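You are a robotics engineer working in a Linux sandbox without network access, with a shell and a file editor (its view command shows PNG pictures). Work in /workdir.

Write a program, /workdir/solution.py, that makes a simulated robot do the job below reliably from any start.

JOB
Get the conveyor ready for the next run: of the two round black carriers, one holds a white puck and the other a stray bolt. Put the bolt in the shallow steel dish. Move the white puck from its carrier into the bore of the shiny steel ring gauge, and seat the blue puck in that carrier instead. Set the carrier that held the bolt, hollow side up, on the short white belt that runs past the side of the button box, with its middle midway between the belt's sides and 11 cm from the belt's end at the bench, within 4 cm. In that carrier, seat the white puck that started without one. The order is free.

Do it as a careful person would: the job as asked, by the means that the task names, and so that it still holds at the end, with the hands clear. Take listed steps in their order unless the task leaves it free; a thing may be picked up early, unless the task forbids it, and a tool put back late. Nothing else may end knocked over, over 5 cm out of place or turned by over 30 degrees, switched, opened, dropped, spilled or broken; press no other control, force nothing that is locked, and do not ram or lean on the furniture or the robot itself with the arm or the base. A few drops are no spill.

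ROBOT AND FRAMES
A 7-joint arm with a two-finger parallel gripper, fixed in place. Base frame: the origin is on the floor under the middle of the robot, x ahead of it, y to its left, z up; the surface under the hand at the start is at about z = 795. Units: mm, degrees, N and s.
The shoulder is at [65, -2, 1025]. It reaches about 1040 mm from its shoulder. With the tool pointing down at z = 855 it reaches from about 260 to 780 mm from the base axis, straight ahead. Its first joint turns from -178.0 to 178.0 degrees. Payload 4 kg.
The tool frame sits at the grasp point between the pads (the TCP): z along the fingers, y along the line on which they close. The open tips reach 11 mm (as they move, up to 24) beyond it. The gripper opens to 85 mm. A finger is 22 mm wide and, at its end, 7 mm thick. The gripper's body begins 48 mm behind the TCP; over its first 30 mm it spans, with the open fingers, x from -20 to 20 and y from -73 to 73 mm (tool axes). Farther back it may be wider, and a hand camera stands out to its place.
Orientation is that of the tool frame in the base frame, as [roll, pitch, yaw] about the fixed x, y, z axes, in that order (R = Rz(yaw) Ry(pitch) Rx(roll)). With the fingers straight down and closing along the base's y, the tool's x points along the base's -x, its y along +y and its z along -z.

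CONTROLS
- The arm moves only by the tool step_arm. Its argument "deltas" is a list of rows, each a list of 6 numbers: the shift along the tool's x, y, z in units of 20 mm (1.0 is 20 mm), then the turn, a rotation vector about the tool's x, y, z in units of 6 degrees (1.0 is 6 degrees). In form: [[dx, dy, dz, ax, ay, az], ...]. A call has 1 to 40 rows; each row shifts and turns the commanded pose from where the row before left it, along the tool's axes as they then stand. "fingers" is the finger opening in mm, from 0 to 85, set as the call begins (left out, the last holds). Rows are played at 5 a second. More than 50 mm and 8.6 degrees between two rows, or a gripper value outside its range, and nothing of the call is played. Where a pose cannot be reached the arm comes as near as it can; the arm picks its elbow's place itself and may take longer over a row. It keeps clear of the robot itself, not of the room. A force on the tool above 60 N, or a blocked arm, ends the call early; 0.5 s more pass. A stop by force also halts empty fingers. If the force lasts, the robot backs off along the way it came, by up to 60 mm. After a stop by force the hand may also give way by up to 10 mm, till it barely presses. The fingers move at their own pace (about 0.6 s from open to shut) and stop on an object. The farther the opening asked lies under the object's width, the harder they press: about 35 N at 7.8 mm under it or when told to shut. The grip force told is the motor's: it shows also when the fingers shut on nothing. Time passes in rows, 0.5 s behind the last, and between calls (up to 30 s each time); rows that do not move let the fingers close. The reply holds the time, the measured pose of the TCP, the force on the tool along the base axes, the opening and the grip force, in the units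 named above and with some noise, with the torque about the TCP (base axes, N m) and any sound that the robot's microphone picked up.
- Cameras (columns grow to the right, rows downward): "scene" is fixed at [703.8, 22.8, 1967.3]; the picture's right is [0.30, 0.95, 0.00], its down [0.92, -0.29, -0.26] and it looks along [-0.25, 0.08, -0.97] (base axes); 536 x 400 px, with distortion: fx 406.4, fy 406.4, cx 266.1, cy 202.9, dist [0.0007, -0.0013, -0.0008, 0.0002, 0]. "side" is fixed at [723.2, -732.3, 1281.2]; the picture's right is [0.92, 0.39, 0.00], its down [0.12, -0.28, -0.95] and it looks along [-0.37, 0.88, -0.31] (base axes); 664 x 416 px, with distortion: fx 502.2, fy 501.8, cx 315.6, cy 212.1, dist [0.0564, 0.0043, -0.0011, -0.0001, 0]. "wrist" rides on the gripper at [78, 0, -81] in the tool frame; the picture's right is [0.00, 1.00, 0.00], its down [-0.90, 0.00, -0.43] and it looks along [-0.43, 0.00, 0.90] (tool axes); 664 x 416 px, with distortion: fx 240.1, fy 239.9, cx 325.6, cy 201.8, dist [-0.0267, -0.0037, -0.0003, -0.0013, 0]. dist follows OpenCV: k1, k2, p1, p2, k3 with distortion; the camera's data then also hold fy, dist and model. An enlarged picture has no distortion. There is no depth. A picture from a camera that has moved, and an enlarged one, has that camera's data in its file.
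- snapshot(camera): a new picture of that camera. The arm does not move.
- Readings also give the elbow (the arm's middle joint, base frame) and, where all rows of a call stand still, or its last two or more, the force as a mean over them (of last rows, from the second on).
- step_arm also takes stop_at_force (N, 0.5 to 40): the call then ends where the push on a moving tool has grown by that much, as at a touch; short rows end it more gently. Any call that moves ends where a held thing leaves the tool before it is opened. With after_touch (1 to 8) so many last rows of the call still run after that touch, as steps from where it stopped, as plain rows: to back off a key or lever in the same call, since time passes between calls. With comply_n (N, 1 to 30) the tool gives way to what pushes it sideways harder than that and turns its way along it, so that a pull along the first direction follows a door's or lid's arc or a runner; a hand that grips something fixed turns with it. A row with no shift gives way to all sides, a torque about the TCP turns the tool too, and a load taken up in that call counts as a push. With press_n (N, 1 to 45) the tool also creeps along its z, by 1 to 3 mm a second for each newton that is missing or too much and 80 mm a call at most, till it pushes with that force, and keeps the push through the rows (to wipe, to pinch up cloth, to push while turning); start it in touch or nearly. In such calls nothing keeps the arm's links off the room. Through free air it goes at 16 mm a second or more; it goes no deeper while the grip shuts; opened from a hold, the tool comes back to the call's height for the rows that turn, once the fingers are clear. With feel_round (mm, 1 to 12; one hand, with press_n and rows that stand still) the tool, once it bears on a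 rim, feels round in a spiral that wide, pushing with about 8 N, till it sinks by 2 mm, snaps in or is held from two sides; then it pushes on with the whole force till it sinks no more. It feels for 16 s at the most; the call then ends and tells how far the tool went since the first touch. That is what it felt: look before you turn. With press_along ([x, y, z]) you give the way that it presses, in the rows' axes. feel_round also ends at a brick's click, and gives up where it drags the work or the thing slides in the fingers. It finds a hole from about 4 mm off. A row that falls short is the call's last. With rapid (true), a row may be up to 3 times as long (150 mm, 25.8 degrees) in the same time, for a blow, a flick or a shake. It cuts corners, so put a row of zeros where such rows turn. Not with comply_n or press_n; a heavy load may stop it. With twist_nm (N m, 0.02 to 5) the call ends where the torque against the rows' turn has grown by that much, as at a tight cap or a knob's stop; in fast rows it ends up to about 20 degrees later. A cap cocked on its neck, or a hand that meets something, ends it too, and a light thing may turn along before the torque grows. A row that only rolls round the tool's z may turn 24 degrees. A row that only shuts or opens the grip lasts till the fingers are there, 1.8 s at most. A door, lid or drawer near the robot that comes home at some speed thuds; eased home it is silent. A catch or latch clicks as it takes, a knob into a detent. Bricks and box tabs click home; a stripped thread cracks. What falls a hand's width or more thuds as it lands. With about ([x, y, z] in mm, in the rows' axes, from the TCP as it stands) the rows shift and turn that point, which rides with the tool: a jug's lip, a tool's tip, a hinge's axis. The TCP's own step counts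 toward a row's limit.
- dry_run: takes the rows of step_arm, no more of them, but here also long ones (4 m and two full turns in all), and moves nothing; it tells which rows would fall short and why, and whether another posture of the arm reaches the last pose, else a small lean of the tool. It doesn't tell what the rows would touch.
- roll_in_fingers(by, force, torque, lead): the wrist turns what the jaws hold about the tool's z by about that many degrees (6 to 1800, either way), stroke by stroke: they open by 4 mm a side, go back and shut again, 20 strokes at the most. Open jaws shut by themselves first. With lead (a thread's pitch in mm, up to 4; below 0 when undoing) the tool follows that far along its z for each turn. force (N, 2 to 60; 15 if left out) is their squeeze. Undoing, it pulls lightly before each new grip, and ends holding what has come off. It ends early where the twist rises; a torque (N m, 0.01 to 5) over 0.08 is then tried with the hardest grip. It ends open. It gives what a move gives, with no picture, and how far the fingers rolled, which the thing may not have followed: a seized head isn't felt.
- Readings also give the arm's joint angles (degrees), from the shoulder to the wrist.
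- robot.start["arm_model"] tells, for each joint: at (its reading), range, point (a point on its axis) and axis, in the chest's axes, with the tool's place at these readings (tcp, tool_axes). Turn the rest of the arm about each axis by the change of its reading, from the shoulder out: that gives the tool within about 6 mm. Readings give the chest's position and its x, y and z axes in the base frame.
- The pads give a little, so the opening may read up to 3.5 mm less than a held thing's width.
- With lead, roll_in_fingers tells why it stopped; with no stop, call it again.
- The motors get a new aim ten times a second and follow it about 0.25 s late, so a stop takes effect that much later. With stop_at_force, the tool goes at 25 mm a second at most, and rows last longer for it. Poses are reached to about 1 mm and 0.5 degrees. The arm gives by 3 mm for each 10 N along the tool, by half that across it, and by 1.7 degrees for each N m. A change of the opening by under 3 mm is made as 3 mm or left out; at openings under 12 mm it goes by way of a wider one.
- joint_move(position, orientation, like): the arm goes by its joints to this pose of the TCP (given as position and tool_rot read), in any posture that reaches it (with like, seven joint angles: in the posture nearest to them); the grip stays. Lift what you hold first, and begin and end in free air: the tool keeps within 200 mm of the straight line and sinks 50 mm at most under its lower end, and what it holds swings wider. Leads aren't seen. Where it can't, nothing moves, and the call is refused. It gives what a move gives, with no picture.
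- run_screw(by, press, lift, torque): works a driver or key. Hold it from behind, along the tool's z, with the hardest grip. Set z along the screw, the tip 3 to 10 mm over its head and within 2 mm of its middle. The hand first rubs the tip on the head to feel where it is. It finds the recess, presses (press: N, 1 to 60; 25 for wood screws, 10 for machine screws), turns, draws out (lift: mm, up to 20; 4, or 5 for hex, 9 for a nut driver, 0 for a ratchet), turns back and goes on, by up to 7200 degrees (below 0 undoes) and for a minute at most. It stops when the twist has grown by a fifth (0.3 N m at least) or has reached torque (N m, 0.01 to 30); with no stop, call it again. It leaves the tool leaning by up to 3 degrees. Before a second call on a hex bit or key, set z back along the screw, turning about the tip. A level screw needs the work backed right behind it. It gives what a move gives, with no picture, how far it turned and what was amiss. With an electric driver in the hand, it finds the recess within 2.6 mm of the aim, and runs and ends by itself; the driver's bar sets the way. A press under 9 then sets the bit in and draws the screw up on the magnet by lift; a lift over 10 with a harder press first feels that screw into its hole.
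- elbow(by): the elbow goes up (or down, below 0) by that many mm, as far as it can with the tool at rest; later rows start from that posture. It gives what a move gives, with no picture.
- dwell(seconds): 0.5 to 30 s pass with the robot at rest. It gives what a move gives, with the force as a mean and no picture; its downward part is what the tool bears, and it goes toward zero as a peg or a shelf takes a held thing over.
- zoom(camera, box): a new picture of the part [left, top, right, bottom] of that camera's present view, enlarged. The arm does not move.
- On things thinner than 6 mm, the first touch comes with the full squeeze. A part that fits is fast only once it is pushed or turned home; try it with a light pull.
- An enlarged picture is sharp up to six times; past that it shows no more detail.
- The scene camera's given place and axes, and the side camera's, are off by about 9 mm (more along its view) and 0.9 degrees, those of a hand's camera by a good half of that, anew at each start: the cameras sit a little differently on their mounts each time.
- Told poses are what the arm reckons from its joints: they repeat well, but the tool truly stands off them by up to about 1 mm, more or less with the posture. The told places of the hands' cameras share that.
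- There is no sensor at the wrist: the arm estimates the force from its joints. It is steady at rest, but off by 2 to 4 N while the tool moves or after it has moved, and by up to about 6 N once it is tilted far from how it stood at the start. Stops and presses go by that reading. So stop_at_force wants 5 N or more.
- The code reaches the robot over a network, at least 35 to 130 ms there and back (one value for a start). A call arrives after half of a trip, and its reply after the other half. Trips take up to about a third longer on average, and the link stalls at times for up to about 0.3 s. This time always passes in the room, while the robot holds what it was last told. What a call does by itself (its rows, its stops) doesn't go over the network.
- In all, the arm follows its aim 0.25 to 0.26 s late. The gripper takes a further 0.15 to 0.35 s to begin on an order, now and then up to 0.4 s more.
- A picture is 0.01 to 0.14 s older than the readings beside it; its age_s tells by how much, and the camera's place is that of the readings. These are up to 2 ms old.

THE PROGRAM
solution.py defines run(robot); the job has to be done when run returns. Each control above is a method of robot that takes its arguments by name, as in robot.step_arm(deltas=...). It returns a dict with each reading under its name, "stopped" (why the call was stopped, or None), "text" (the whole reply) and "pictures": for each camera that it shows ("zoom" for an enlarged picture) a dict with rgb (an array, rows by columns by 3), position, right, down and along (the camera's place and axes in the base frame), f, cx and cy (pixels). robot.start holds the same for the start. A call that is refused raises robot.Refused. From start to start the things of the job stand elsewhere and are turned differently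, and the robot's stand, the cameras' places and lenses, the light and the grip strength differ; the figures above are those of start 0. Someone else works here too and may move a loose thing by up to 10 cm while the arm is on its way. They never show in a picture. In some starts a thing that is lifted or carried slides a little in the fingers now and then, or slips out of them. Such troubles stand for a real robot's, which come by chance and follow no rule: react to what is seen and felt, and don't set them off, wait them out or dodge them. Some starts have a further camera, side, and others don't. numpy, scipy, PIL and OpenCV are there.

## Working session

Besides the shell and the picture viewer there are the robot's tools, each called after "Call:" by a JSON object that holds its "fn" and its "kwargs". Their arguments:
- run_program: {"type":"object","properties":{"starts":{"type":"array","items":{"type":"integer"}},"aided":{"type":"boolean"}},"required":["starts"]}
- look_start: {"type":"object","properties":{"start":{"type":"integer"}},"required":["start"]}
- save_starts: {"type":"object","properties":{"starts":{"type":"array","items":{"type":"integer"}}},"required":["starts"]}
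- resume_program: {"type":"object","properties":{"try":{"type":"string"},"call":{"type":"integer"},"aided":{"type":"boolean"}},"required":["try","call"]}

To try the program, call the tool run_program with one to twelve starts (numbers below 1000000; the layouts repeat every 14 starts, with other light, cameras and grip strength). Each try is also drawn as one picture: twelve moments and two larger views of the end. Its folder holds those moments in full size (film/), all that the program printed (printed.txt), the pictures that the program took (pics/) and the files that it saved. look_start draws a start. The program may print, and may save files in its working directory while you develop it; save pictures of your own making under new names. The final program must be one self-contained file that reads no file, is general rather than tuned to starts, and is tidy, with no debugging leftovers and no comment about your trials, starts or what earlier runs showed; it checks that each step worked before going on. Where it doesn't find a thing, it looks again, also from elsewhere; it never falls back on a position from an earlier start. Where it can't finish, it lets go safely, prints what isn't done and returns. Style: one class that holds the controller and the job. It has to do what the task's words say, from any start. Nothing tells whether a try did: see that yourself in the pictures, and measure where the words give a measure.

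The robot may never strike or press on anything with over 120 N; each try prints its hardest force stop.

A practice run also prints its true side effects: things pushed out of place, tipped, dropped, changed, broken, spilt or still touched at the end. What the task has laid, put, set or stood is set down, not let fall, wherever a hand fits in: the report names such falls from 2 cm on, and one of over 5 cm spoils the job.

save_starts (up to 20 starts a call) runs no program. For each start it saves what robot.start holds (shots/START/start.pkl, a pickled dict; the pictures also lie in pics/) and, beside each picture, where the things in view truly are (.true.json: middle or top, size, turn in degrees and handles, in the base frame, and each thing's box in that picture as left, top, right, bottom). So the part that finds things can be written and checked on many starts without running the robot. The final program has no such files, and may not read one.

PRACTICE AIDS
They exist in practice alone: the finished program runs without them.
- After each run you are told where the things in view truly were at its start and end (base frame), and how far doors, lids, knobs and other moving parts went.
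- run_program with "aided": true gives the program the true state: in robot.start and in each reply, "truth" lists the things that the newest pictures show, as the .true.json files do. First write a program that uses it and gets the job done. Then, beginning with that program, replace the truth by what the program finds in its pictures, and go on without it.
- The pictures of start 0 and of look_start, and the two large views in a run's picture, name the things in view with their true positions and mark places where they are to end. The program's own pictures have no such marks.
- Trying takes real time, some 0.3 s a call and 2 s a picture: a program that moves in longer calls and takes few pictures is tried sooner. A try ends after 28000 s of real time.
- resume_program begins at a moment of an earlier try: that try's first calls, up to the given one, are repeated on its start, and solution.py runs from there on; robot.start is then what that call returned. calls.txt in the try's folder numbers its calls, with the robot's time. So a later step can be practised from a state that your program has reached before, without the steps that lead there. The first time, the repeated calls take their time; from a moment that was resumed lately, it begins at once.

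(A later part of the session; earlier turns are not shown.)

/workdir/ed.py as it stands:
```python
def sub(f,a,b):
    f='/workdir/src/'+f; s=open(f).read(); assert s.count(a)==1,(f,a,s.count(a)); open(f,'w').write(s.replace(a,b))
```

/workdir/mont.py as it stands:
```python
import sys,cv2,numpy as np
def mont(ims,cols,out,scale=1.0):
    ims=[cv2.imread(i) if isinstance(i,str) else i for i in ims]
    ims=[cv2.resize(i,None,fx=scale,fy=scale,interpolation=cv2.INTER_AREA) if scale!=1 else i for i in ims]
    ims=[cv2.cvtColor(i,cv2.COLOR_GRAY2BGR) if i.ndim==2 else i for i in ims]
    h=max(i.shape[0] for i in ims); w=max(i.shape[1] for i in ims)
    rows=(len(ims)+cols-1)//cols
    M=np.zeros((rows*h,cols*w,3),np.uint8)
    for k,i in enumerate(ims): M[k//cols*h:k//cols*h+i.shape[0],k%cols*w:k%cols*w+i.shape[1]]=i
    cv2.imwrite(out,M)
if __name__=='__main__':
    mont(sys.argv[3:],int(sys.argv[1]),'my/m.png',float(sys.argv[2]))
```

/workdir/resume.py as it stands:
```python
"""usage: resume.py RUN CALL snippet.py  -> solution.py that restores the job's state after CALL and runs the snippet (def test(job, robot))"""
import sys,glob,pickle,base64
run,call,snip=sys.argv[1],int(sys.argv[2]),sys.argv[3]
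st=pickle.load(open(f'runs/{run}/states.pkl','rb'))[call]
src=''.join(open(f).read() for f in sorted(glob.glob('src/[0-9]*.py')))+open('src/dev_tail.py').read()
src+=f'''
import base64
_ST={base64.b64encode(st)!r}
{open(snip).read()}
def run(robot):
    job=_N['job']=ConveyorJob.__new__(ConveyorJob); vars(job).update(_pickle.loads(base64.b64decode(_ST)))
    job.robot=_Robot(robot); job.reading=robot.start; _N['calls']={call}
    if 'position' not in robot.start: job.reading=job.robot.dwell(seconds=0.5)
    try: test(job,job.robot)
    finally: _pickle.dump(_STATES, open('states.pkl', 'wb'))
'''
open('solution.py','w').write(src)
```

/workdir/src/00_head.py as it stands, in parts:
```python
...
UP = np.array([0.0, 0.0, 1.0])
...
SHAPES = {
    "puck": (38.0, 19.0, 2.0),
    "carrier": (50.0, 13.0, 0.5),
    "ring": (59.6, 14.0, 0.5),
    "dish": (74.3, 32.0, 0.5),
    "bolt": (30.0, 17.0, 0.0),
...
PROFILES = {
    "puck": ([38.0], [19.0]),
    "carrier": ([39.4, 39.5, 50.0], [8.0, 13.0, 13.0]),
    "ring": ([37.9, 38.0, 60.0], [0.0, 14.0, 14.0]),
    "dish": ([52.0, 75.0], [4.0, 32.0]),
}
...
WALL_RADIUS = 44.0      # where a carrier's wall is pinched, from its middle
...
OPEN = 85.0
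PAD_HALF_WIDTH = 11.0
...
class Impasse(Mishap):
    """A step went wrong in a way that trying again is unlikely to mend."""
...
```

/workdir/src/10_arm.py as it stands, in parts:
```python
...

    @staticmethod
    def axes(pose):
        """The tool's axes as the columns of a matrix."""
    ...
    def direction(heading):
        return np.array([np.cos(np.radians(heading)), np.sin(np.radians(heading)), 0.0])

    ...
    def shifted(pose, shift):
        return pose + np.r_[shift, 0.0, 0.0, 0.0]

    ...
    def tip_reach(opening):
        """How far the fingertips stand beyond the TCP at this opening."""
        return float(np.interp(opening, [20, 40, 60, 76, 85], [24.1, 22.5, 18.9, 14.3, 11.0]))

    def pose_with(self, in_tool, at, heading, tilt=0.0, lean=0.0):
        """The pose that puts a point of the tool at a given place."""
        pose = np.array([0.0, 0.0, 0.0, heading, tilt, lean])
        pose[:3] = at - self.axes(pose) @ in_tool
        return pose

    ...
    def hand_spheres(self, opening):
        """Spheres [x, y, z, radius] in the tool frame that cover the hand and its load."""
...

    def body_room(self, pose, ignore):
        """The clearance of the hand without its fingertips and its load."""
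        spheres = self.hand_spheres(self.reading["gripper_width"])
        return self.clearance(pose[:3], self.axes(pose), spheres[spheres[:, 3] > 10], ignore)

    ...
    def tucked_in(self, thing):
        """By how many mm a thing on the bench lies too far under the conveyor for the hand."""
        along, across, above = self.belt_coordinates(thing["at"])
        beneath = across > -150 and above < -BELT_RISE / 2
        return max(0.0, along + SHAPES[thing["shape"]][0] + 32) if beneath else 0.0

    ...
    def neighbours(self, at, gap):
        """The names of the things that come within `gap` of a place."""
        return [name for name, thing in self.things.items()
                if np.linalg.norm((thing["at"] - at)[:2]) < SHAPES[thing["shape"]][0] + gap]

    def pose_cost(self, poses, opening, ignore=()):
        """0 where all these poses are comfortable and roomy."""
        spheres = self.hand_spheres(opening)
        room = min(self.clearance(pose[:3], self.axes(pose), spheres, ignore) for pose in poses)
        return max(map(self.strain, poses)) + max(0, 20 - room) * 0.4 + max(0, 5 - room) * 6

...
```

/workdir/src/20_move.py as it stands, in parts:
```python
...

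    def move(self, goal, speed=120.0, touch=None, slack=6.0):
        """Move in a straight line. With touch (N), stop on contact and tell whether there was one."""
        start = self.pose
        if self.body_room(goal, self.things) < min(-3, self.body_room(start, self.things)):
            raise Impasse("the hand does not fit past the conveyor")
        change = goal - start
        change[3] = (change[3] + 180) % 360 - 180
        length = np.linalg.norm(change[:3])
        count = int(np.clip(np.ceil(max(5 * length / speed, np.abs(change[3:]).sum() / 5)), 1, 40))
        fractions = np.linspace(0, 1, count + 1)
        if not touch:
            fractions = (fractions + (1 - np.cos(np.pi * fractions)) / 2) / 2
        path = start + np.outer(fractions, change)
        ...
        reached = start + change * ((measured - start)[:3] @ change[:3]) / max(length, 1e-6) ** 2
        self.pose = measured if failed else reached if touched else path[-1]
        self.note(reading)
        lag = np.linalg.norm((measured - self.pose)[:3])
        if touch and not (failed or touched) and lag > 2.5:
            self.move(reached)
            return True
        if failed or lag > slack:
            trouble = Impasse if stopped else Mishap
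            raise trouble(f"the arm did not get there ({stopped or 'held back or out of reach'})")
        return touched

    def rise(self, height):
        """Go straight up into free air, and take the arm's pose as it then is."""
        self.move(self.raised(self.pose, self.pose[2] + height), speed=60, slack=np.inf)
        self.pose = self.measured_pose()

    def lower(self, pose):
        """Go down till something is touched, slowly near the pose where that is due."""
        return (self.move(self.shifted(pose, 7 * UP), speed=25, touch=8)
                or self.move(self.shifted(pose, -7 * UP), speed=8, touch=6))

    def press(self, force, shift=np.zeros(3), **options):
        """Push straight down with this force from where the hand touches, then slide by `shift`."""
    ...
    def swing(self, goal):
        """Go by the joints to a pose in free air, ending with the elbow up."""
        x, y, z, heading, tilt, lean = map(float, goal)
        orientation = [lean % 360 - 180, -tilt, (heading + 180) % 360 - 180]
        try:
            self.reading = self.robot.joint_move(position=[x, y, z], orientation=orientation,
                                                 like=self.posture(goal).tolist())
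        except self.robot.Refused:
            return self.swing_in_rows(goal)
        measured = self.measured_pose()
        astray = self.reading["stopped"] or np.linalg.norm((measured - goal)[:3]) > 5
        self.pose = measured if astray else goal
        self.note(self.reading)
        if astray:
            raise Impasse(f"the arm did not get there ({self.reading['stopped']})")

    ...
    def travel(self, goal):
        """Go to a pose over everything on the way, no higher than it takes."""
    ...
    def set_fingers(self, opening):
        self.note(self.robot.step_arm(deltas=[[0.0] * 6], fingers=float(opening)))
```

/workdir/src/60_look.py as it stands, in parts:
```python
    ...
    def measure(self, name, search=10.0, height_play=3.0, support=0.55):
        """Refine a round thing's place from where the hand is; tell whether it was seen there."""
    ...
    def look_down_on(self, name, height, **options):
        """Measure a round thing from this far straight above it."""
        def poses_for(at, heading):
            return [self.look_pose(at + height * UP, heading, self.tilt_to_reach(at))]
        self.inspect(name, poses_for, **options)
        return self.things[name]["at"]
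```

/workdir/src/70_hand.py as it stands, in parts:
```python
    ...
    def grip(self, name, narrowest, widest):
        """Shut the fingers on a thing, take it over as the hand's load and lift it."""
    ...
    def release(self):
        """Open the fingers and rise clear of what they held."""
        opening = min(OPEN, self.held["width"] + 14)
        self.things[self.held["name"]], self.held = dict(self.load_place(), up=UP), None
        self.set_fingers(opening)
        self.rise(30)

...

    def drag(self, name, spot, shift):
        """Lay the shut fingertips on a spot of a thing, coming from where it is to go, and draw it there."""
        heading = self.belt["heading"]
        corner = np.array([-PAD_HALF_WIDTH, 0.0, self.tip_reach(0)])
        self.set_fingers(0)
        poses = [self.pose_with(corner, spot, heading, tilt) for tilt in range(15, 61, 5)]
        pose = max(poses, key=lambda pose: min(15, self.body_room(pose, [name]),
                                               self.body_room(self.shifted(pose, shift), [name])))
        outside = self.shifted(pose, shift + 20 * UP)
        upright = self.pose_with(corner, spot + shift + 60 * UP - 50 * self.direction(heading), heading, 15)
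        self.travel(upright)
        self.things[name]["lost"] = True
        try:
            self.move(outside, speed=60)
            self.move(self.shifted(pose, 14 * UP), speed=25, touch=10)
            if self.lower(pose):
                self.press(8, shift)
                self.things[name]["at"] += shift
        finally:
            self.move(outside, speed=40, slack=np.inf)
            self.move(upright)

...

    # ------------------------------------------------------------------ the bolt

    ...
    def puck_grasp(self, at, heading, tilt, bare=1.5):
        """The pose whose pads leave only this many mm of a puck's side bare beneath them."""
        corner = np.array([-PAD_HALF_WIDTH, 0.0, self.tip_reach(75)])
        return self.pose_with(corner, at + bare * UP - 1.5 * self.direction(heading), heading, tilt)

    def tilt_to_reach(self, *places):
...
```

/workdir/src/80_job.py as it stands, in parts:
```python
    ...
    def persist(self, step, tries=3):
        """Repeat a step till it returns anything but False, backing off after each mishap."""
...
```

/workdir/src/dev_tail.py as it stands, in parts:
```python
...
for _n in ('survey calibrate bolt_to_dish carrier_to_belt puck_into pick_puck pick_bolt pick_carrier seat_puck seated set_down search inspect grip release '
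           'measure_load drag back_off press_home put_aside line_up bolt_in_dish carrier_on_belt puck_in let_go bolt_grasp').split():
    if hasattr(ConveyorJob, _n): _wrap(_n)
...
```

Call:
{"fn": "resume_program", "kwargs": {"try": "016_start18", "call": 166, "aided": true}}

```text
start 18: the program ran to its end; ended at 511 s after 118 calls; force stops 0; side effects: none; picture: runs/017_start18/film.png
truly, at the start (base frame, mm): bolt middle [391.0, 90.0, 812.0], turned -90.0 degrees; scrap dish top [449.0, 530.0, 799.0], turned 58.0 degrees; puck middle [746.0, 364.0, 963.0], turned -90.0 degrees; ring gauge bore top [390.0, 266.0, 795.0], turned 55.0 degrees; puck middle [213.0, 127.0, 804.0], turned 46.0 degrees; carrier top [746.0, 364.0, 953.0], turned -90.0 degrees; puck carrier middle [391.0, 90.0, 801.0], turned -90.0 degrees; cross belt start top [750.0, 160.0, 945.0], turned -90.0 degrees; puck middle [545.0, 98.0, 804.0], turned 4.0 degrees; carrier top [391.0, 90.0, 803.0], turned -90.0 degrees; ring gauge middle [390.0, 266.0, 802.0], turned 55.0 degrees
truly, at the end (base frame, mm): bolt middle [450.0, 535.0, 808.0], turned -121.0 degrees; scrap dish top [449.0, 530.0, 799.0], turned 58.0 degrees; puck middle [390.0, 266.0, 804.0], turned 4.0 degrees; ring gauge bore top [390.0, 266.0, 795.0], turned 55.0 degrees; puck middle [213.0, 127.0, 804.0], turned 46.0 degrees; carrier top [746.0, 364.0, 953.0], turned -90.0 degrees; puck carrier middle [737.0, 165.0, 951.0], turned 33.0 degrees; cross belt start top [750.0, 160.0, 945.0], turned -90.0 degrees; puck middle [737.0, 164.0, 962.0], turned -43.0 degrees; carrier top [737.0, 165.0, 953.0], turned 33.0 degrees; ring gauge middle [390.0, 266.0, 802.0], turned 55.0 degrees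; plain steel dish middle [449.0, 530.0, 811.0], turned 58.0 degrees; puck carrier middle [746.0, 364.0, 952.0], turned -90.0 degrees; start button middle [639.0, -105.0, 874.0], slid to -0.0 (shut 0.0, open 4.0)
truly, parts that move: start button slides from 0 (shut) to 4 (open) mm: -0 at the start, -0 to -0 on the way, -0 at the end; stop button slides from 0 (shut) to 4 (open) mm: -0 at the start, -0 to -0 on the way, -0 at the end; direction switch turns from -30 (shut) to 30 (open) degrees: -30 at the start, -30 to -30 on the way, -30 at the end; reset button slides from 0 (shut) to 4 (open) mm: -0 at the start, -0 to -0 on the way, -0 at the end; jog button slides from 0 (shut) to 4 (open) mm: -0 at the start, -0 to -0 on the way, -0 at the end; camera hold switch turns from -30 (shut) to 30 (open) degrees: -30 at the start, -30 to -30 on the way, -30 at the end
Trouble: the carried white puck lay under the conveyor and had to be drawn out.
Trouble: the carried white puck lay under the conveyor and had to be drawn out.
Trouble: the arm did not get there (held back or out of reach).
Trouble: the carried white puck lay under the conveyor and had to be drawn out.
Trouble: the carried white puck lay under the conveyor and had to be drawn out.
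Trouble: the carried white puck lay under the conveyor and had to be drawn out.
Trouble: the arm did not get there (held back or out of reach).
True
```

```bash
cd /workdir && grep -v "^ *in hand" runs/017_start18/dev.log | sed -e 's/truth bolt:[^ ]* dish:[^ ]* /T /' -e 's/puck:213.*//' | cut -c1-190 | head -120
```

```text
> puck_in (carried white puck, ring gauge, 0.00) call 166
  > inspect (carried white puck, .) call 166
    > search (carried white puck) call 166
      #167 step_arm {'fingers': 85.0} t 270.2 [578.9, 365.6, 1007.6] [179.9, -30.0, 30.0] F [0.8, 0.4, -0.4] w 85.1 0.0  
      #168 joint_move  t 271.8 [538.2, 342.2, 1023.1] [-179.8, -20.2, 29.9] F [1.3, -0.8, -0.4] w 85.1 0.1  
      #169 snapshot -> pic[0]
         T puck:635,379,804/180 
      sighting (170) -> [635.78 379.35 795.  ]
    > drag (carried white puck, [616.78 379.35 814.  ], [-102.78    0.      0.  ]) call 169
      #170 step_arm {'fingers': 0.0} t 273.6 [538.4, 342.3, 1022.9] [-179.8, -20.1, 29.9] F [1.4, -0.6, -0.3] w 0.0 25.4  
      #171 joint_move  t 276.9 [468.6, 379.2, 901.0] [179.8, -15.1, 0.2] F [1.3, 0.0, 1.0] w 0.0 25.4  
      #172 step_arm  t 279.1 [502.5, 379.2, 857.9] [-179.8, -49.9, -0.1] F [2.7, 0.3, -1.8] w 0.0 24.6  
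      #173 step_arm {'stop_at_force': 10} t 283.9 [604.3, 379.3, 852.1] [-179.9, -49.9, -0.2] F [2.6, 1.9, 0.4] w 0.0 24.7  
      #174 step_arm {'stop_at_force': 8} t 284.9 [604.4, 379.2, 845.4] [-179.9, -49.9, -0.1] F [4.0, 2.0, 0.6] w 0.0 25.2  
      #175 step_arm {'stop_at_force': 6} t 287.2 [604.5, 379.2, 837.5] [-179.9, -49.9, -0.1] F [2.0, 0.9, 0.4] w 0.0 24.7 stopped in row 9: the force on the tool changed by as much as was as
      #176 step_arm {'press_n': 8, 'press_along': [-0.766044443118978, -7.871877887341985e-17, 0.6427876096865393]} t 293.2 [507.1, 378.6, 818.2] [-179.6, -50.8, -0.5] F [9.3, 2.1, 8.4] w 0.
      #177 step_arm  t 294.8 [499.5, 380.2, 852.2] [179.4, -49.2, 0.9] F [2.6, 1.2, -0.3] w 0.0 24.8  
      #178 step_arm  t 296.8 [465.1, 381.0, 895.4] [179.9, -14.3, 0.3] F [1.4, 0.4, -0.6] w 0.0 24.7  
    !! Mishap('the carried white puck lay under the conveyor and had to be drawn out')
> back_off () call 178
  #179 step_arm  t 298.1 [465.8, 380.2, 929.8] [179.8, -14.1, 0.3] F [2.2, -0.3, 0.3] w 0.0 24.7  
> puck_in (carried white puck, ring gauge, 0.00) call 179
  > inspect (carried white puck, .) call 179
    > search (carried white puck) call 179
      #180 step_arm {'fingers': 85.0} t 299.7 [465.8, 380.2, 929.6] [179.8, -14.1, 0.3] F [2.1, 0.0, 0.5] w 85.1 0.1  
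      #181 joint_move  t 303.4 [498.6, 350.2, 1022.8] [179.9, -19.8, 39.8] F [2.1, 0.3, 1.2] w 85.1 0.0  
      #182 snapshot -> pic[1]
         T puck:613,379,804/180 
      sighting (170) -> [611.   379.35 795.  ]
    > drag (carried white puck, [592.   379.35 814.  ], [-78.   0.   0.]) call 182
      #183 step_arm {'fingers': 0.0} t 305.2 [498.5, 350.5, 1023.0] [179.9, -19.8, 40.1] F [2.2, -0.2, 0.4] w 0.0 23.8  
      #184 joint_move  t 309.0 [468.2, 379.1, 900.3] [-179.8, -14.8, 0.1] F [-0.2, -0.3, -0.3] w 0.0 24.0  
      #185 step_arm  t 310.6 [507.3, 379.8, 860.2] [-179.7, -39.8, -0.2] F [3.1, 0.5, -0.6] w 0.0 24.0  
      #186 step_arm {'stop_at_force': 10} t 314.4 [584.5, 379.0, 854.0] [-179.8, -39.9, -0.2] F [2.1, 0.0, -1.0] w 0.0 23.1  
      #187 step_arm {'stop_at_force': 8} t 315.4 [584.9, 378.7, 847.1] [-179.8, -40.0, -0.2] F [3.1, 0.0, 0.0] w 0.0 23.5  
      #188 step_arm {'stop_at_force': 6} t 317.9 [584.6, 379.8, 838.7] [-179.8, -39.9, -0.2] F [3.1, -0.3, 0.2] w 0.0 24.4 stopped in row 9: the force on the tool changed by as much as was a
      #189 step_arm {'press_n': 8, 'press_along': [-0.6427876096865394, -9.381338752702731e-17, 0.7660444431189781]} t 322.9 [511.4, 379.6, 820.1] [-179.5, -40.7, -0.4] F [7.8, 0.3, 8.6] w 0
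      #190 step_arm  t 324.4 [504.1, 379.5, 853.7] [179.8, -39.1, 0.3] F [1.7, 0.3, -0.9] w 0.0 23.5  
      #191 step_arm  t 326.0 [465.6, 380.1, 894.9] [179.7, -14.3, 0.3] F [1.5, 0.2, 0.7] w 0.0 23.2  
    !! Mishap('the carried white puck lay under the conveyor and had to be drawn out')
> back_off () call 191
  #192 step_arm  t 327.2 [465.9, 380.0, 929.8] [179.7, -14.3, 0.2] F [1.2, 0.4, 0.5] w 0.0 23.6  
> puck_in (carried white puck, ring gauge, 0.00) call 192
  > inspect (carried white puck, .) call 192
    > search (carried white puck) call 192
      #193 step_arm {'fingers': 85.0} t 328.8 [465.9, 380.0, 929.6] [179.7, -14.3, 0.3] F [1.1, 0.3, 0.4] w 85.1 0.1  
      #194 joint_move  t 332.5 [498.2, 349.7, 1022.6] [-179.8, -20.0, 39.9] F [1.8, -0.5, 0.2] w 85.1 0.1  
      #195 snapshot -> pic[2]
         T puck:616,379,804/180 
      sighting (170) -> [615.   379.35 795.  ]
    > drag (carried white puck, [596.   379.35 814.  ], [-82.   0.   0.]) call 195
      #196 step_arm {'fingers': 0.0} t 334.3 [498.2, 349.7, 1022.5] [-179.8, -20.0, 39.9] F [1.6, -0.8, 0.4] w 0.0 23.1  
      #197 joint_move  t 338.1 [468.6, 379.2, 900.5] [-179.8, -14.8, 0.2] F [0.5, 0.8, -0.1] w 0.0 23.2  
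      #198 step_arm  t 339.9 [504.4, 379.6, 859.4] [179.9, -45.0, -0.1] F [3.4, 0.6, 0.3] w 0.0 22.4  
      #199 step_arm {'stop_at_force': 10} t 343.9 [588.1, 379.3, 852.8] [179.8, -45.0, -0.1] F [2.0, -0.1, -0.9] w 0.0 23.0  
      #200 step_arm {'stop_at_force': 8} t 344.9 [587.9, 379.1, 846.0] [179.8, -45.0, -0.1] F [2.4, 0.0, -0.1] w 0.0 22.6  
      #201 step_arm {'stop_at_force': 6} t 347.3 [587.8, 379.4, 838.3] [179.8, -45.1, -0.1] F [2.5, 0.1, 0.5] w 0.0 23.0 stopped in row 9: the force on the tool changed by as much as was ask
      #202 step_arm {'press_n': 8, 'press_along': [-0.7071067811865476, -8.659560562354932e-17, 0.7071067811865475]} t 352.5 [509.5, 379.6, 819.0] [-179.8, -45.7, -0.5] F [7.4, 0.3, 8.3] w 0
      #203 step_arm  t 354.3 [502.2, 379.4, 853.3] [180.0, -44.3, 0.2] F [2.4, -0.5, -2.1] w 0.0 22.8  
      #204 step_arm  t 356.1 [465.3, 379.2, 894.5] [180.0, -14.2, 0.5] F [1.2, 0.3, -0.9] w 0.0 23.2  
      !! Mishap('the arm did not get there (held back or out of reach)')
> back_off () call 204
  #205 step_arm  t 357.2 [466.5, 379.5, 930.4] [180.0, -14.2, 0.4] F [2.7, 1.1, 0.7] w 0.0 23.3  
> puck_in (carried white puck, ring gauge, 0.00) call 205
  > inspect (carried white puck, .) call 205
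    > search (carried white puck) call 205
      #206 step_arm {'fingers': 85.0} t 358.8 [466.2, 379.0, 929.9] [180.0, -14.1, 0.4] F [2.3, 1.2, 0.5] w 85.1 0.0  
      #207 joint_move  t 362.6 [498.7, 350.2, 1023.0] [-179.7, -20.1, 39.9] F [1.8, 0.0, 0.9] w 85.1 0.1  
      #208 snapshot -> pic[3]
         T puck:613,379,804/180 
      sighting (170) -> [611.   379.35 795.  ]
    > drag (carried white puck, [592.   379.35 814.  ], [-78.   0.   0.]) call 208
      #209 step_arm {'fingers': 0.0} t 364.4 [498.7, 350.1, 1022.7] [-179.7, -20.1, 39.9] F [2.0, 0.0, 1.0] w 0.0 25.1  
      #210 joint_move  t 368.2 [468.3, 379.4, 900.0] [180.0, -15.0, 0.2] F [2.2, -0.7, 1.2] w 0.0 25.1  
      #211 step_arm  t 369.8 [507.0, 379.1, 860.1] [-179.7, -39.7, -0.2] F [2.0, 0.5, 0.2] w 0.0 24.7  
      #212 step_arm {'stop_at_force': 10} t 373.6 [585.2, 378.9, 853.7] [-179.8, -39.8, -0.2] F [1.4, 0.5, 0.4] w 0.0 25.1  
      #213 step_arm {'stop_at_force': 8} t 374.6 [585.0, 379.3, 846.9] [-179.8, -39.8, -0.1] F [1.5, 0.5, 1.0] w 0.0 25.3  
      #214 step_arm {'stop_at_force': 6} t 377.1 [585.0, 379.6, 839.0] [-179.6, -40.1, -0.3] F [0.7, -0.6, 1.0] w 0.0 24.8 stopped in row 9: the force on the tool changed by as much as was a
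      #215 step_arm {'press_n': 8, 'press_along': [-0.6427876096865394, -9.381338752702731e-17, 0.7660444431189781]} t 382.1 [511.8, 379.3, 819.8] [-179.8, -40.8, -0.4] F [7.2, -0.2, 7.5] w 
      #216 step_arm  t 383.9 [503.7, 379.1, 853.9] [179.8, -39.3, 0.2] F [1.3, 0.7, -1.7] w 0.0 24.7  
      #217 step_arm  t 385.7 [465.5, 379.0, 895.3] [180.0, -14.2, 0.4] F [2.8, 1.2, 1.1] w 0.0 25.2  
    !! Mishap('the carried white puck lay under the conveyor and had to be drawn out')
> back_off () call 217
  #218 step_arm  t 386.9 [465.7, 378.6, 930.0] [179.9, -14.2, 0.3] F [1.9, -0.3, -0.5] w 0.0 24.9  
> puck_in (carried white puck, ring gauge, 0.00) call 218
  > inspect (carried white puck, .) call 218
    > search (carried white puck) call 218
      #219 step_arm {'fingers': 85.0} t 388.4 [465.7, 378.7, 929.9] [179.9, -14.2, 0.3] F [2.2, 0.1, 0.2] w 85.1 0.1  
      #220 joint_move  t 392.3 [498.2, 350.1, 1022.8] [-179.7, -20.0, 39.9] F [1.0, 1.0, -0.3] w 85.1 0.1  
      #221 snapshot -> pic[4]
         T puck:613,379,804/180 
      sighting (170) -> [611.   379.35 795.  ]
    > drag (carried white puck, [592.   379.35 814.  ], [-78.   0.   0.]) call 221
      #222 step_arm {'fingers': 0.0} t 394.1 [498.2, 350.1, 1022.4] [-179.7, -19.9, 39.9] F [1.1, 1.1, -0.3] w 0.0 23.6  
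      #223 joint_move  t 397.9 [468.0, 380.0, 900.4] [179.9, -15.1, 0.0] F [1.5, -0.3, 0.5] w 0.0 23.5  
      #224 step_arm  t 399.5 [507.3, 379.6, 860.3] [-179.8, -39.8, 0.0] F [1.9, -0.8, 0.2] w 0.0 23.5  
      #225 step_arm {'stop_at_force': 10} t 403.3 [584.8, 379.5, 854.1] [-179.9, -39.9, 0.0] F [1.7, 1.2, -1.3] w 0.0 23.4  
      #226 step_arm {'stop_at_force': 8} t 404.3 [584.6, 379.7, 846.7] [-180.0, -39.9, 0.1] F [2.1, 0.5, -1.0] w 0.0 23.8  
      #227 step_arm {'stop_at_force': 6} t 406.8 [584.7, 379.3, 838.9] [-180.0, -39.9, 0.1] F [2.0, -0.3, -0.8] w 0.0 23.6 stopped in row 9: the force on the tool changed by as much as was a
      #228 step_arm {'press_n': 8, 'press_along': [-0.6427876096865394, -9.381338752702731e-17, 0.7660444431189781]} t 411.8 [511.0, 379.4, 819.9] [-179.6, -40.5, -0.4] F [6.8, 1.2, 7.8] w 0
      #229 step_arm  t 413.4 [504.4, 379.8, 854.3] [179.8, -39.3, 0.2] F [2.6, 0.4, -1.1] w 0.0 22.9  
      #230 step_arm  t 414.9 [465.7, 379.8, 895.1] [179.6, -14.7, 0.4] F [1.7, 0.1, -0.5] w 0.0 23.7  
    !! Mishap('the carried white puck lay under the conveyor and had to be drawn out')
> back_off () call 230
  #231 step_arm  t 416.1 [465.8, 379.7, 930.5] [179.6, -14.6, 0.3] F [0.6, -0.5, -0.2] w 0.0 22.9  
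> puck_in (carried white puck, ring gauge, 0.00) call 231
  > inspect (carried white puck, .) call 231
    > search (carried white puck) call 231
      #232 step_arm {'fingers': 85.0} t 417.7 [465.9, 379.8, 930.2] [179.6, -14.6, 0.4] F [0.6, -0.7, -0.4] w 85.1 0.1  
      #233 joint_move  t 421.5 [498.3, 350.3, 1022.6] [179.9, -19.8, 39.8] F [-0.2, 0.8, 0.9] w 85.1 0.1  
      #234 snapshot -> pic[5]
         T puck:613,379,804/180 
      sighting (170) -> [611.   379.35 795.  ]
    > drag (carried white puck, [592.   379.35 814.  ], [-78.   0.   0.]) call 234
      #235 step_arm {'fingers': 0.0} t 423.3 [498.3, 350.3, 1022.7] [179.9, -19.8, 39.8] F [0.1, 0.8, 1.0] w 0.0 25.2  
      #236 joint_move  t 427.1 [468.1, 379.0, 900.1] [-179.9, -14.8, 0.0] F [1.5, -1.0, 0.2] w 0.0 25.0  
      #237 step_arm  t 428.8 [506.6, 380.0, 860.0] [-179.9, -40.1, -0.2] F [3.5, 0.8, -0.3] w 0.0 24.8  
      #238 step_arm {'stop_at_force': 10} t 432.6 [585.2, 379.8, 854.1] [-179.9, -40.1, -0.2] F [2.0, 0.1, 0.0] w 0.0 25.2  
      #239 step_arm {'stop_at_force': 8} t 433.6 [584.6, 379.3, 847.5] [-179.9, -40.1, -0.2] F [1.7, -0.1, 0.4] w 0.0 25.0  
      #240 step_arm {'stop_at_force': 6} t 436.1 [584.5, 379.8, 838.8] [-179.9, -40.1, -0.2] F [1.8, -0.6, 1.4] w 0.0 25.0 stopped in row 9: the force on the tool changed by as much as was a
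```

```bash
cd /workdir && grep -v "^ *in hand" runs/017_start18/dev.log | sed -e 's/truth bolt:[^ ]* dish:[^ ]* /T /' -e 's/puck:213.*//' | cut -c1-170 | sed -n '121,175p' | grep -v "fingers\|back_off\|puck_in\|inspect\|search"; python3 - <<'EOF'
import sys; sys.path.insert(0,'/workdir')
from data import *
fs=sorted(glob.glob('runs/017_start18/pics/*.png')); print(len(fs), fs[:8])
mont([f for f in fs if 'wrist' in f][-9:][:4],2,'my/m.png',1.0)
EOF
```

```text
      #241 step_arm {'press_n': 8, 'press_along': [-0.6427876096865394, -9.381338752702731e-17, 0.7660444431189781]} t 441.1 [512.6, 379.6, 819.7] [-179.5, -41.0, -0.6] F
      #242 step_arm  t 443.0 [502.4, 379.3, 853.2] [179.7, -39.0, 0.3] F [2.8, -0.7, 0.5] w 0.0 25.0  
      #243 step_arm  t 444.6 [464.8, 380.4, 895.7] [179.7, -14.1, 0.5] F [1.7, -0.2, 1.0] w 0.0 25.0  
    !! Mishap('the carried white puck lay under the conveyor and had to be drawn out')
  #244 step_arm  t 445.8 [465.2, 379.8, 929.6] [179.7, -14.0, 0.5] F [0.8, -0.5, -0.7] w 0.0 24.7  
      #246 joint_move  t 451.1 [498.3, 349.7, 1023.0] [180.0, -19.7, 40.1] F [1.0, -0.3, -0.2] w 85.1 0.0  
      #247 snapshot -> pic[6]
         T puck:613,380,804/180 
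      sighting (170) -> [611.   381.35 795.  ]
    > drag (carried white puck, [592.   381.35 814.  ], [-78.   0.   0.]) call 247
      #249 joint_move  t 456.8 [468.1, 381.8, 900.3] [-179.9, -14.9, -0.2] F [2.2, 0.0, 1.3] w 0.0 23.0  
      #250 step_arm  t 458.5 [506.9, 381.6, 860.0] [-179.9, -39.9, 0.0] F [3.0, -0.6, -0.9] w 0.0 22.9  
      #251 step_arm {'stop_at_force': 10} t 462.3 [584.9, 381.1, 853.7] [-180.0, -39.9, 0.0] F [2.6, 1.8, -1.5] w 0.0 22.8  
      #252 step_arm {'stop_at_force': 8} t 463.3 [584.8, 381.5, 847.3] [-180.0, -40.0, 0.0] F [2.7, 0.9, -0.3] w 0.0 22.4  
      #253 step_arm {'stop_at_force': 6} t 465.8 [584.6, 381.4, 838.9] [-180.0, -40.0, 0.0] F [2.8, 1.1, 0.2] w 0.0 22.4 stopped in row 9: the force on the tool changed b
      #254 step_arm {'press_n': 8, 'press_along': [-0.6427876096865394, -9.381338752702731e-17, 0.7660444431189781]} t 470.8 [508.9, 382.3, 838.8] [-179.7, -40.3, -0.1] F
      #255 step_arm  t 472.1 [506.1, 380.8, 854.6] [179.6, -39.9, 0.4] F [3.1, 1.5, -0.8] w 0.0 22.6  
      #256 step_arm  t 474.4 [467.4, 380.9, 894.1] [179.8, -14.9, -0.1] F [1.9, 0.3, 0.8] w 0.0 22.6  
      !! Mishap('the arm did not get there (held back or out of reach)')
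  #257 step_arm  t 475.6 [467.1, 380.8, 929.8] [179.8, -14.9, -0.2] F [0.6, -2.3, 1.3] w 0.0 22.8  
      #259 joint_move  t 481.0 [498.2, 352.4, 1022.0] [180.0, -19.8, 40.0] F [2.4, -0.3, -0.1] w 85.1 0.1  
      #260 snapshot -> pic[7]
         truth 
      sighting (170) -> [533.   381.35 795.  ]
    #261 joint_move  t 485.0 [519.2, 358.2, 895.3] [-179.6, -30.1, 59.6] F [-0.2, 1.3, 0.0] w 85.1 0.0  
    #262 zoom -> pic[8]
       truth 
    resting_plane  -> (795.00, [0. 0. 0.])
    fit_outline ({shape=puck at=[533.   381.35 795.  ] up=[0. 0. 1.]}, 10.00, 8.00) -> {shape=puck at=[534.63 381.09 796.27] up=[ 0. -0.  1.] support=1.00}
    = 60
  #263 zoom -> pic[9]
     truth 
  fit_outline ({shape=ring at=[534.63 381.09 795.  ]}, 4.00) -> {shape=ring at=[534.63 381.09 795.  ] support=0.00}
  = False
  > pick_puck (carried white puck, ring gauge, 6.00) call 263
      #265 joint_move  t 487.9 [524.7, 356.1, 871.5] [180.0, -30.0, 70.0] F [0.6, -0.8, -0.1] w 85.1 0.2  
      #266 zoom -> pic[10]
         truth 
      resting_plane  -> (795.00, [0. 0. 0.])
      fit_outline ({shape=puck at=[534.63 381.09 796.27] up=[0. 0. 1.] support=1.00}, 10.00, 8.00) -> {shape=puck at=[534.54 381.03 796.47] up=[-0.  0.  1.] support=0.97}
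      = 70
17 ['runs/017_start18/pics/199_wrist.png', 'runs/017_start18/pics/214_wrist.png', 'runs/017_start18/pics/228_wrist.png', 'runs/017_start18/pics/243_wrist.png', 'runs/017_start18/pics/257_wrist.png', 'runs/017_start18/pics/271_wrist.png', 'runs/017_start18/pics/286_wrist.png', 'runs/017_start18/pics/300_wrist.png']
```

View /workdir/my/m.png

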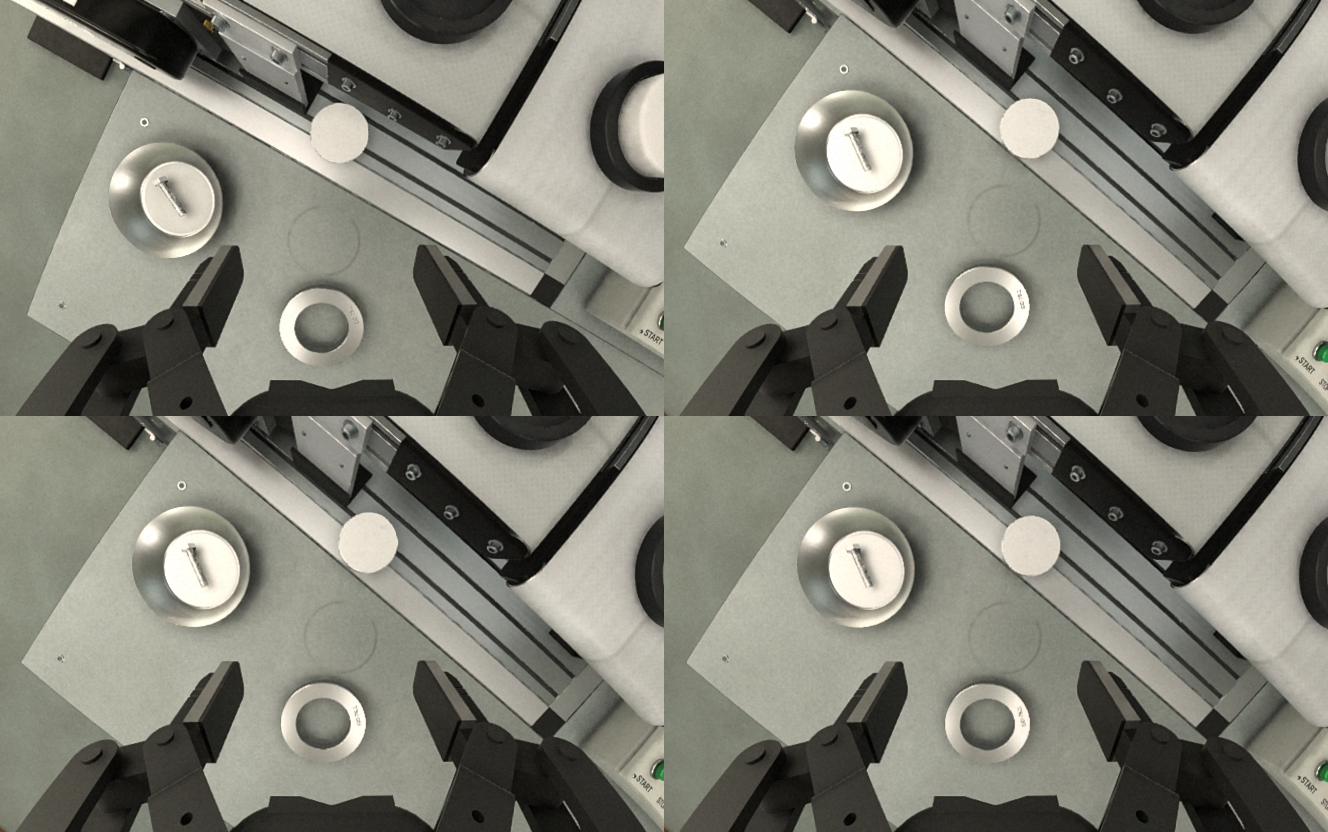

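```bash
cd /workdir && python3 - <<'EOF'
s=open('src/70_hand.py').read()
a=s.index('    def drag(self'); b=s.index('    # ------------------------------------------------------------------ the bolt')
s=s[:a]+'''    def drag(self, name, spots, shift):
        """Lay the shut fingertips on the first reachable of these spots of a thing and draw it along."""
        heading = self.belt["heading"]
        corner = np.array([-PAD_HALF_WIDTH, 0.0, self.tip_reach(0)])
        self.set_fingers(0)
        poses = [self.pose_with(corner, spot, heading, tilt) for spot in spots for tilt in range(15, 61, 5)]
        pose = max(poses, key=lambda pose: min(6, self.body_room(pose, [name]),
                                               self.body_room(self.shifted(pose, shift), [name])))
        outside = self.shifted(pose, shift + 20 * UP)
        upright = self.pose_with(corner, outside[:3] + 40 * UP - 40 * self.direction(heading), heading, 15)
        self.travel(upright)
        self.things[name]["lost"] = True
        try:
            self.move(outside, speed=60)
            self.move(self.shifted(pose, 14 * UP), speed=25, touch=10)
            if self.lower(pose):
                self.press(8, shift)
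                self.things[name]["at"] += shift
        finally:
            self.rise(15)
            self.move(outside, speed=40)
            self.move(upright)

    def draw_out(self, name):
        """Drag a thing from under the conveyor's edge onto a free part of the bench."""
        thing = self.things[name]
        radius = SHAPES[thing["shape"]][0]
        inward, left = (self.direction(self.belt["heading"] + turn) for turn in (0, 90))
        shifts = [aside * left - (self.tucked_in(thing) + 25) * inward for aside in (0, -40, 40, -80, 80)]
        shift = min(shifts, key=lambda shift: len(set(self.neighbours(thing["at"] + shift, radius)) - {name}))
        middle = np.array([*thing["at"][:2], self.bench + PROFILES[thing["shape"]][1][0]])
        depths = (24, 12, 0, -12, -24) if thing["shape"] == "puck" else (-20,)
        self.drag(name, [middle + depth * inward for depth in depths], shift)

'''+s[b:]
open('src/70_hand.py','w').write(s)
EOF
cat > snip1.py <<'EOF'
def test(job, robot):
    name = "carried white puck"
    job.persist(lambda: job.look_down_on(name, 210) is None or True, 6)
    # push it back under the conveyor and draw it out again
    for goal in (613, 640, 660):
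        t = job.things[name]; t["at"] = job.look_down_on(name, 210)
        job.set_fingers(0)
        corner = np.array([-PAD_HALF_WIDTH, 0.0, job.tip_reach(0)])
        a = np.array([t["at"][0] - 75, t["at"][1], job.bench + 4]); b = np.array([goal - 38 - 15, t["at"][1], job.bench + 4])
        up = job.pose_with(corner, a + 70 * UP - [30, 0, 0], 0, 15)
        job.travel(up); job.move(job.pose_with(corner, a + 25 * UP, 0, 45)); job.move(job.pose_with(corner, a, 0, 45)); job.move(job.pose_with(corner, b, 0, 45), speed=25, touch=20)
        job.move(job.pose_with(corner, a + 25 * UP, 0, 45)); job.move(up); t["lost"] = True; t["at"][0] = goal
        print('pushed to', goal)
        job.persist(lambda: job.look_down_on(name, 210) is None or True, 6)
EOF
python3 resume.py 016_start18 166 snip1.py
```

```text
(no output)
```

Call:
{"fn": "resume_program", "kwargs": {"try": "016_start18", "call": 166, "aided": true}}

```text
start 18: the program crashed; ended at 605 s after 153 calls; force stops 0; side effects: puck was dropped, not set down; picture: runs/018_start18/film.png
truly, at the start (base frame, mm): bolt middle [391.0, 90.0, 812.0], turned -90.0 degrees; scrap dish top [449.0, 530.0, 799.0], turned 58.0 degrees; puck middle [746.0, 364.0, 963.0], turned -90.0 degrees; ring gauge bore top [390.0, 266.0, 795.0], turned 55.0 degrees; puck middle [213.0, 127.0, 804.0], turned 46.0 degrees; carrier top [746.0, 364.0, 953.0], turned -90.0 degrees; puck carrier middle [391.0, 90.0, 801.0], turned -90.0 degrees; cross belt start top [750.0, 160.0, 945.0], turned -90.0 degrees; puck middle [545.0, 98.0, 804.0], turned 4.0 degrees; carrier top [391.0, 90.0, 803.0], turned -90.0 degrees; ring gauge middle [390.0, 266.0, 802.0], turned 55.0 degrees
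truly, at the end (base frame, mm): bolt middle [450.0, 535.0, 808.0], turned -121.0 degrees; scrap dish top [449.0, 530.0, 799.0], turned 58.0 degrees; puck middle [613.0, 379.0, 804.0], turned -17.0 degrees; ring gauge bore top [390.0, 266.0, 795.0], turned 55.0 degrees; puck middle [213.0, 127.0, 804.0], turned 46.0 degrees; carrier top [746.0, 364.0, 953.0], turned -90.0 degrees; puck carrier middle [737.0, 165.0, 951.0], turned 33.0 degrees; cross belt start top [750.0, 160.0, 945.0], turned -90.0 degrees; puck middle [737.0, 164.0, 962.0], turned -43.0 degrees; carrier top [737.0, 165.0, 953.0], turned 33.0 degrees; plain steel dish middle [449.0, 530.0, 811.0], turned 58.0 degrees; ring gauge middle [390.0, 266.0, 802.0], turned 55.0 degrees; puck carrier middle [746.0, 364.0, 952.0], turned -90.0 degrees
Trouble: the carried white puck lay under the conveyor and had to be drawn out.
Trouble: the carried white puck lay under the conveyor and had to be drawn out.
Trouble: the carried white puck lay under the conveyor and had to be drawn out.
pushed to 613
Trouble: the carried white puck lay under the conveyor and had to be drawn out.
Trouble: the carried white puck lay under the conveyor and had to be drawn out.
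Trouble: the carried white puck lay under the conveyor and had to be drawn out.
Trouble: the carried white puck lay under the conveyor and had to be drawn out.
Trouble: the carried white puck lay under the conveyor and had to be drawn out.
Trouble: the carried white puck lay under the conveyor and had to be drawn out.
Traceback (most recent call last):
  File "solution.py", line 1490, in run
    try: test(job,job.robot)
         ~~~~^^^^^^^^^^^^^^^
  File "solution.py", line 1476, in test
    t = job.things[name]; t["at"] = job.look_down_on(name, 210)
                                    ~~~~~~~~~~~~~~~~^^^^^^^^^^^
  File "solution.py", line 953, in look_down_on
    self.inspect(name, poses_for, **options)
    ~~~~~~~~~~~~^^^^^^^^^^^^^^^^^^^^^^^^^^^^
  File "solution.py", line 1449, in g
    r = f(self, *a, **k)
  File "solution.py", line 940, in inspect
    raise Mishap(f"the {name} lay under the conveyor and had to be drawn out")
<run_path>.Mishap: the carried white puck lay under the conveyor and had to be drawn out
```

```bash
cd /workdir && grep "sighting\|press_n\|> drag\|force': 20\|!!" $(ls -d runs/018*)/dev.log | sed -e "s/'press_along.*}//" | cut -c1-200
```

```text
    sighting (170) -> [635.78 379.35 795.  ]
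  > drag (carried white puck, ([659.78 379.35 814.  ], [647.78 379.35 814.  ], [635.78 379.35 814.  ], [623.78 379.35 814.  ], [611.78 379.35 814.  ]), [-102.78    0.      0.  ]) call 169
    #176 step_arm {'press_n': 8,  t 293.2 [514.3, 378.9, 818.2] [-179.8, -50.8, -0.5] F [9.6, 2.0, 8.8] w 0.0 25.5  
  !! Mishap('the carried white puck lay under the conveyor and had to be drawn out')
    sighting (170) -> [611.   379.35 795.  ]
  > drag (carried white puck, ([635.   379.35 814.  ], [623.   379.35 814.  ], [611.   379.35 814.  ], [599.   379.35 814.  ], [587.   379.35 814.  ]), [-78.   0.   0.]) call 183
    #190 step_arm {'press_n': 8,  t 324.2 [542.7, 379.3, 828.0] [-179.7, -60.1, -0.2] F [2.3, 1.5, -1.8] w 0.0 23.5  
  !! Mishap('the carried white puck lay under the conveyor and had to be drawn out')
    sighting (170) -> [611.   377.35 795.  ]
  > drag (carried white puck, ([635.   377.35 814.  ], [623.   377.35 814.  ], [611.   377.35 814.  ], [599.   377.35 814.  ], [587.   377.35 814.  ]), [-78.   0.   0.]) call 197
    #204 step_arm {'press_n': 8,  t 356.0 [545.4, 377.3, 834.8] [180.0, -60.7, -0.2] F [6.8, 2.1, 8.1] w 0.0 21.2  
  !! Mishap('the carried white puck lay under the conveyor and had to be drawn out')
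    sighting (170) -> [537.   377.35 795.  ]
#220 step_arm {'stop_at_force': 20} t 389.5 [551.6, 376.3, 823.8] [179.9, -44.8, -0.1] F [2.8, 0.7, -0.9] w 0.0 23.7  
    sighting (170) -> [611.   378.39 795.  ]
  > drag (carried white puck, ([635.   378.39 814.  ], [623.   378.39 814.  ], [611.   378.39 814.  ], [599.   378.39 814.  ], [587.   378.39 814.  ]), [-78.   0.   0.]) call 225
    #232 step_arm {'press_n': 8,  t 417.5 [542.5, 378.7, 829.2] [-180.0, -59.9, -0.2] F [2.7, 0.2, -2.3] w 0.0 25.0  
  !! Mishap('the carried white puck lay under the conveyor and had to be drawn out')
    sighting (170) -> [613.   378.39 795.  ]
  > drag (carried white puck, ([637.   378.39 814.  ], [625.   378.39 814.  ], [613.   378.39 814.  ], [601.   378.39 814.  ], [589.   378.39 814.  ]), [-80.   0.   0.]) call 239
    #246 step_arm {'press_n': 8,  t 448.2 [534.2, 378.6, 821.7] [179.8, -50.0, 0.0] F [3.2, -0.2, -0.5] w 0.0 25.3  
  !! Mishap('the carried white puck lay under the conveyor and had to be drawn out')
    sighting (170) -> [611.   378.39 795.  ]
  > drag (carried white puck, ([635.   378.39 814.  ], [623.   378.39 814.  ], [611.   378.39 814.  ], [599.   378.39 814.  ], [587.   378.39 814.  ]), [-78.   0.   0.]) call 253
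    #260 step_arm {'press_n': 8,  t 478.4 [542.1, 378.1, 828.8] [179.7, -60.0, 0.1] F [3.2, 1.3, -0.7] w 0.0 25.4  
  !! Mishap('the carried white puck lay under the conveyor and had to be drawn out')
    sighting (170) -> [611.   378.39 795.  ]
  > drag (carried white puck, ([635.   378.39 814.  ], [623.   378.39 814.  ], [611.   378.39 814.  ], [599.   378.39 814.  ], [587.   378.39 814.  ]), [-78.   0.   0.]) call 267
    #274 step_arm {'press_n': 8,  t 509.2 [542.5, 378.5, 828.1] [-179.6, -59.9, -0.5] F [3.2, 0.8, -0.7] w 0.0 25.0  
  !! Mishap('the carried white puck lay under the conveyor and had to be drawn out')
    sighting (170) -> [611.   378.39 795.  ]
  > drag (carried white puck, ([635.   378.39 814.  ], [623.   378.39 814.  ], [611.   378.39 814.  ], [599.   378.39 814.  ], [587.   378.39 814.  ]), [-78.   0.   0.]) call 281
    #288 step_arm {'press_n': 8,  t 539.7 [542.8, 378.6, 828.4] [179.7, -60.1, 0.3] F [3.1, 1.4, -1.2] w 0.0 25.1  
  !! Mishap('the carried white puck lay under the conveyor and had to be drawn out')
    sighting (170) -> [611.   380.39 795.  ]
  > drag (carried white puck, ([635.   380.39 814.  ], [623.   380.39 814.  ], [611.   380.39 814.  ], [599.   380.39 814.  ], [587.   380.39 814.  ]), [-78.   0.   0.]) call 295
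    #302 step_arm {'press_n': 8,  t 570.2 [542.5, 380.2, 828.4] [-179.9, -60.0, -0.1] F [3.1, 1.7, -0.9] w 0.0 24.8  
  !! Mishap('the carried white puck lay under the conveyor and had to be drawn out')
    sighting (170) -> [611.   380.39 795.  ]
  > drag (carried white puck, ([635.   380.39 814.  ], [623.   380.39 814.  ], [611.   380.39 814.  ], [599.   380.39 814.  ], [587.   380.39 814.  ]), [-78.   0.   0.]) call 309
    #316 step_arm {'press_n': 8,  t 600.5 [542.6, 380.4, 828.2] [-179.8, -60.0, -0.3] F [1.6, 0.6, -2.0] w 0.0 23.5  
  !! Mishap('the carried white puck lay under the conveyor and had to be drawn out')
```

```bash
cd /workdir && python3 - <<'EOF'
from ed import sub
s=open('src/70_hand.py').read()
a=s.index('    def drag(self'); b=s.index('    # ------------------------------------------------------------------ the bolt')
s=s[:a]+'''    def draw_out(self, name):
        """Fetch a thing from under the conveyor: in a slanting grip, or else by dragging it."""
        thing, heading = self.things[name], self.belt["heading"]
        radius = SHAPES[thing["shape"]][0]
        inward, left = self.direction(heading), self.direction(heading + 90)
        foot = np.array([*thing["at"][:2], self.bench])
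        shifts = [aside * left - (self.tucked_in(thing) + 25) * inward for aside in (0, -40, 40, -80, 80)]
        shift = min(shifts, key=lambda shift: len(set(self.neighbours(foot + shift, radius)) - {name}))
        if thing["shape"] == "puck":
            holds, widths = [(3 * UP, OPEN), (19 * UP - 24 * inward, 0)], (70, 80)
        else:
            holds, widths = [(9 * UP - WALL_RADIUS * left, 24), (8 * UP - 24 * inward, 0)], (6, 17)

        def room(option):
            pose, opening = option
            return min(4, *(self.body_room(at, opening, [name]) for at in (pose, self.shifted(pose, shift))))

        pose, opening = max(((self.corner_pose(foot + spot, heading, tilt, opening), opening)
                             for spot, opening in holds for tilt in range(15, 56, 5)), key=room)
        upright = self.corner_pose(pose[:3] + shift + 65 * UP - 40 * inward, heading, 15, opening)
        self.set_fingers(opening)
        self.travel(upright)
        outside = self.shifted(pose, shift + 30 * UP)
        try:
            self.move(outside, speed=60)
            self.move(self.shifted(pose, 24 * UP), speed=25, touch=10)
            if self.measure(name, search=14, support=0.4):
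                pose[:2] += (thing["at"] - foot)[:2]
            self.move(self.shifted(pose, 22 * UP))
            self.move(self.shifted(pose, -3 * UP * (not opening)), speed=12, touch=8)
            if opening:
                self.grip(name, *widths)
                self.move(outside, speed=60)
                self.lower(self.shifted(pose, shift))
                self.release()
            else:
                self.press(8, shift)
        finally:
            self.things.get(name, {}).update(lost=True)
            self.rise(15)
            self.move(outside, speed=40)
            self.move(upright)

'''+s[b:]
open('src/70_hand.py','w').write(s)
sub('70_hand.py','''        corner = np.array([-PAD_HALF_WIDTH, 0.0, self.tip_reach(75)])
        return self.pose_with(corner, at + bare * UP - 1.5 * self.direction(heading), heading, tilt)
''','''        return self.corner_pose(at + bare * UP - 1.5 * self.direction(heading), heading, tilt, 75)
''')
sub('10_arm.py','''    @staticmethod
    def pose_from(''','''    def corner_pose(self, at, heading, tilt, opening):
        """The pose that puts the lowest edge of the tilted fingertips at a given place."""
        return self.pose_with(np.array([-PAD_HALF_WIDTH, 0.0, self.tip_reach(opening)]), at, heading, tilt)

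    @staticmethod
    def pose_from(''')
sub('10_arm.py','''    def body_room(self, pose, ignore):''','''    def body_room(self, pose, opening, ignore):''')
sub('10_arm.py','''self.hand_spheres(self.reading["gripper_width"])''','''self.hand_spheres(opening)''')
sub('20_move.py','''        if self.body_room(goal, self.things) < min(-3, self.body_room(start, self.things)):
''','''        before, after = (self.body_room(pose, self.reading["gripper_width"], self.things) for pose in (start, goal))
        if after < min(-3, before - 1):
''')
sub('20_move.py','''            trouble = Impasse if stopped else Mishap
            raise trouble(f"the arm did not get there ({stopped or 'held back or out of reach'})")
''','''            self.fall_short()
''')
sub('20_move.py','''            raise Impasse(f"the arm did not get there ({self.reading['stopped']})")''','''            self.fall_short()''')
sub('20_move.py','''    def move(self, goal''','''    def fall_short(self):
        """Raise for a move that did not reach its goal; running into something weighs most."""
        stopped = self.reading["stopped"]
        trouble = Impasse if stopped and "left the tool" not in stopped else Mishap
        raise trouble(f"the arm did not get there ({stopped or 'held back or out of reach'})")

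    def move(self, goal''')
EOF
sed -i 's/measure_load drag back_off/measure_load draw_out back_off/' src/dev_tail.py
python3 resume.py 016_start18 166 snip1.py
```

```text
(no output)
```

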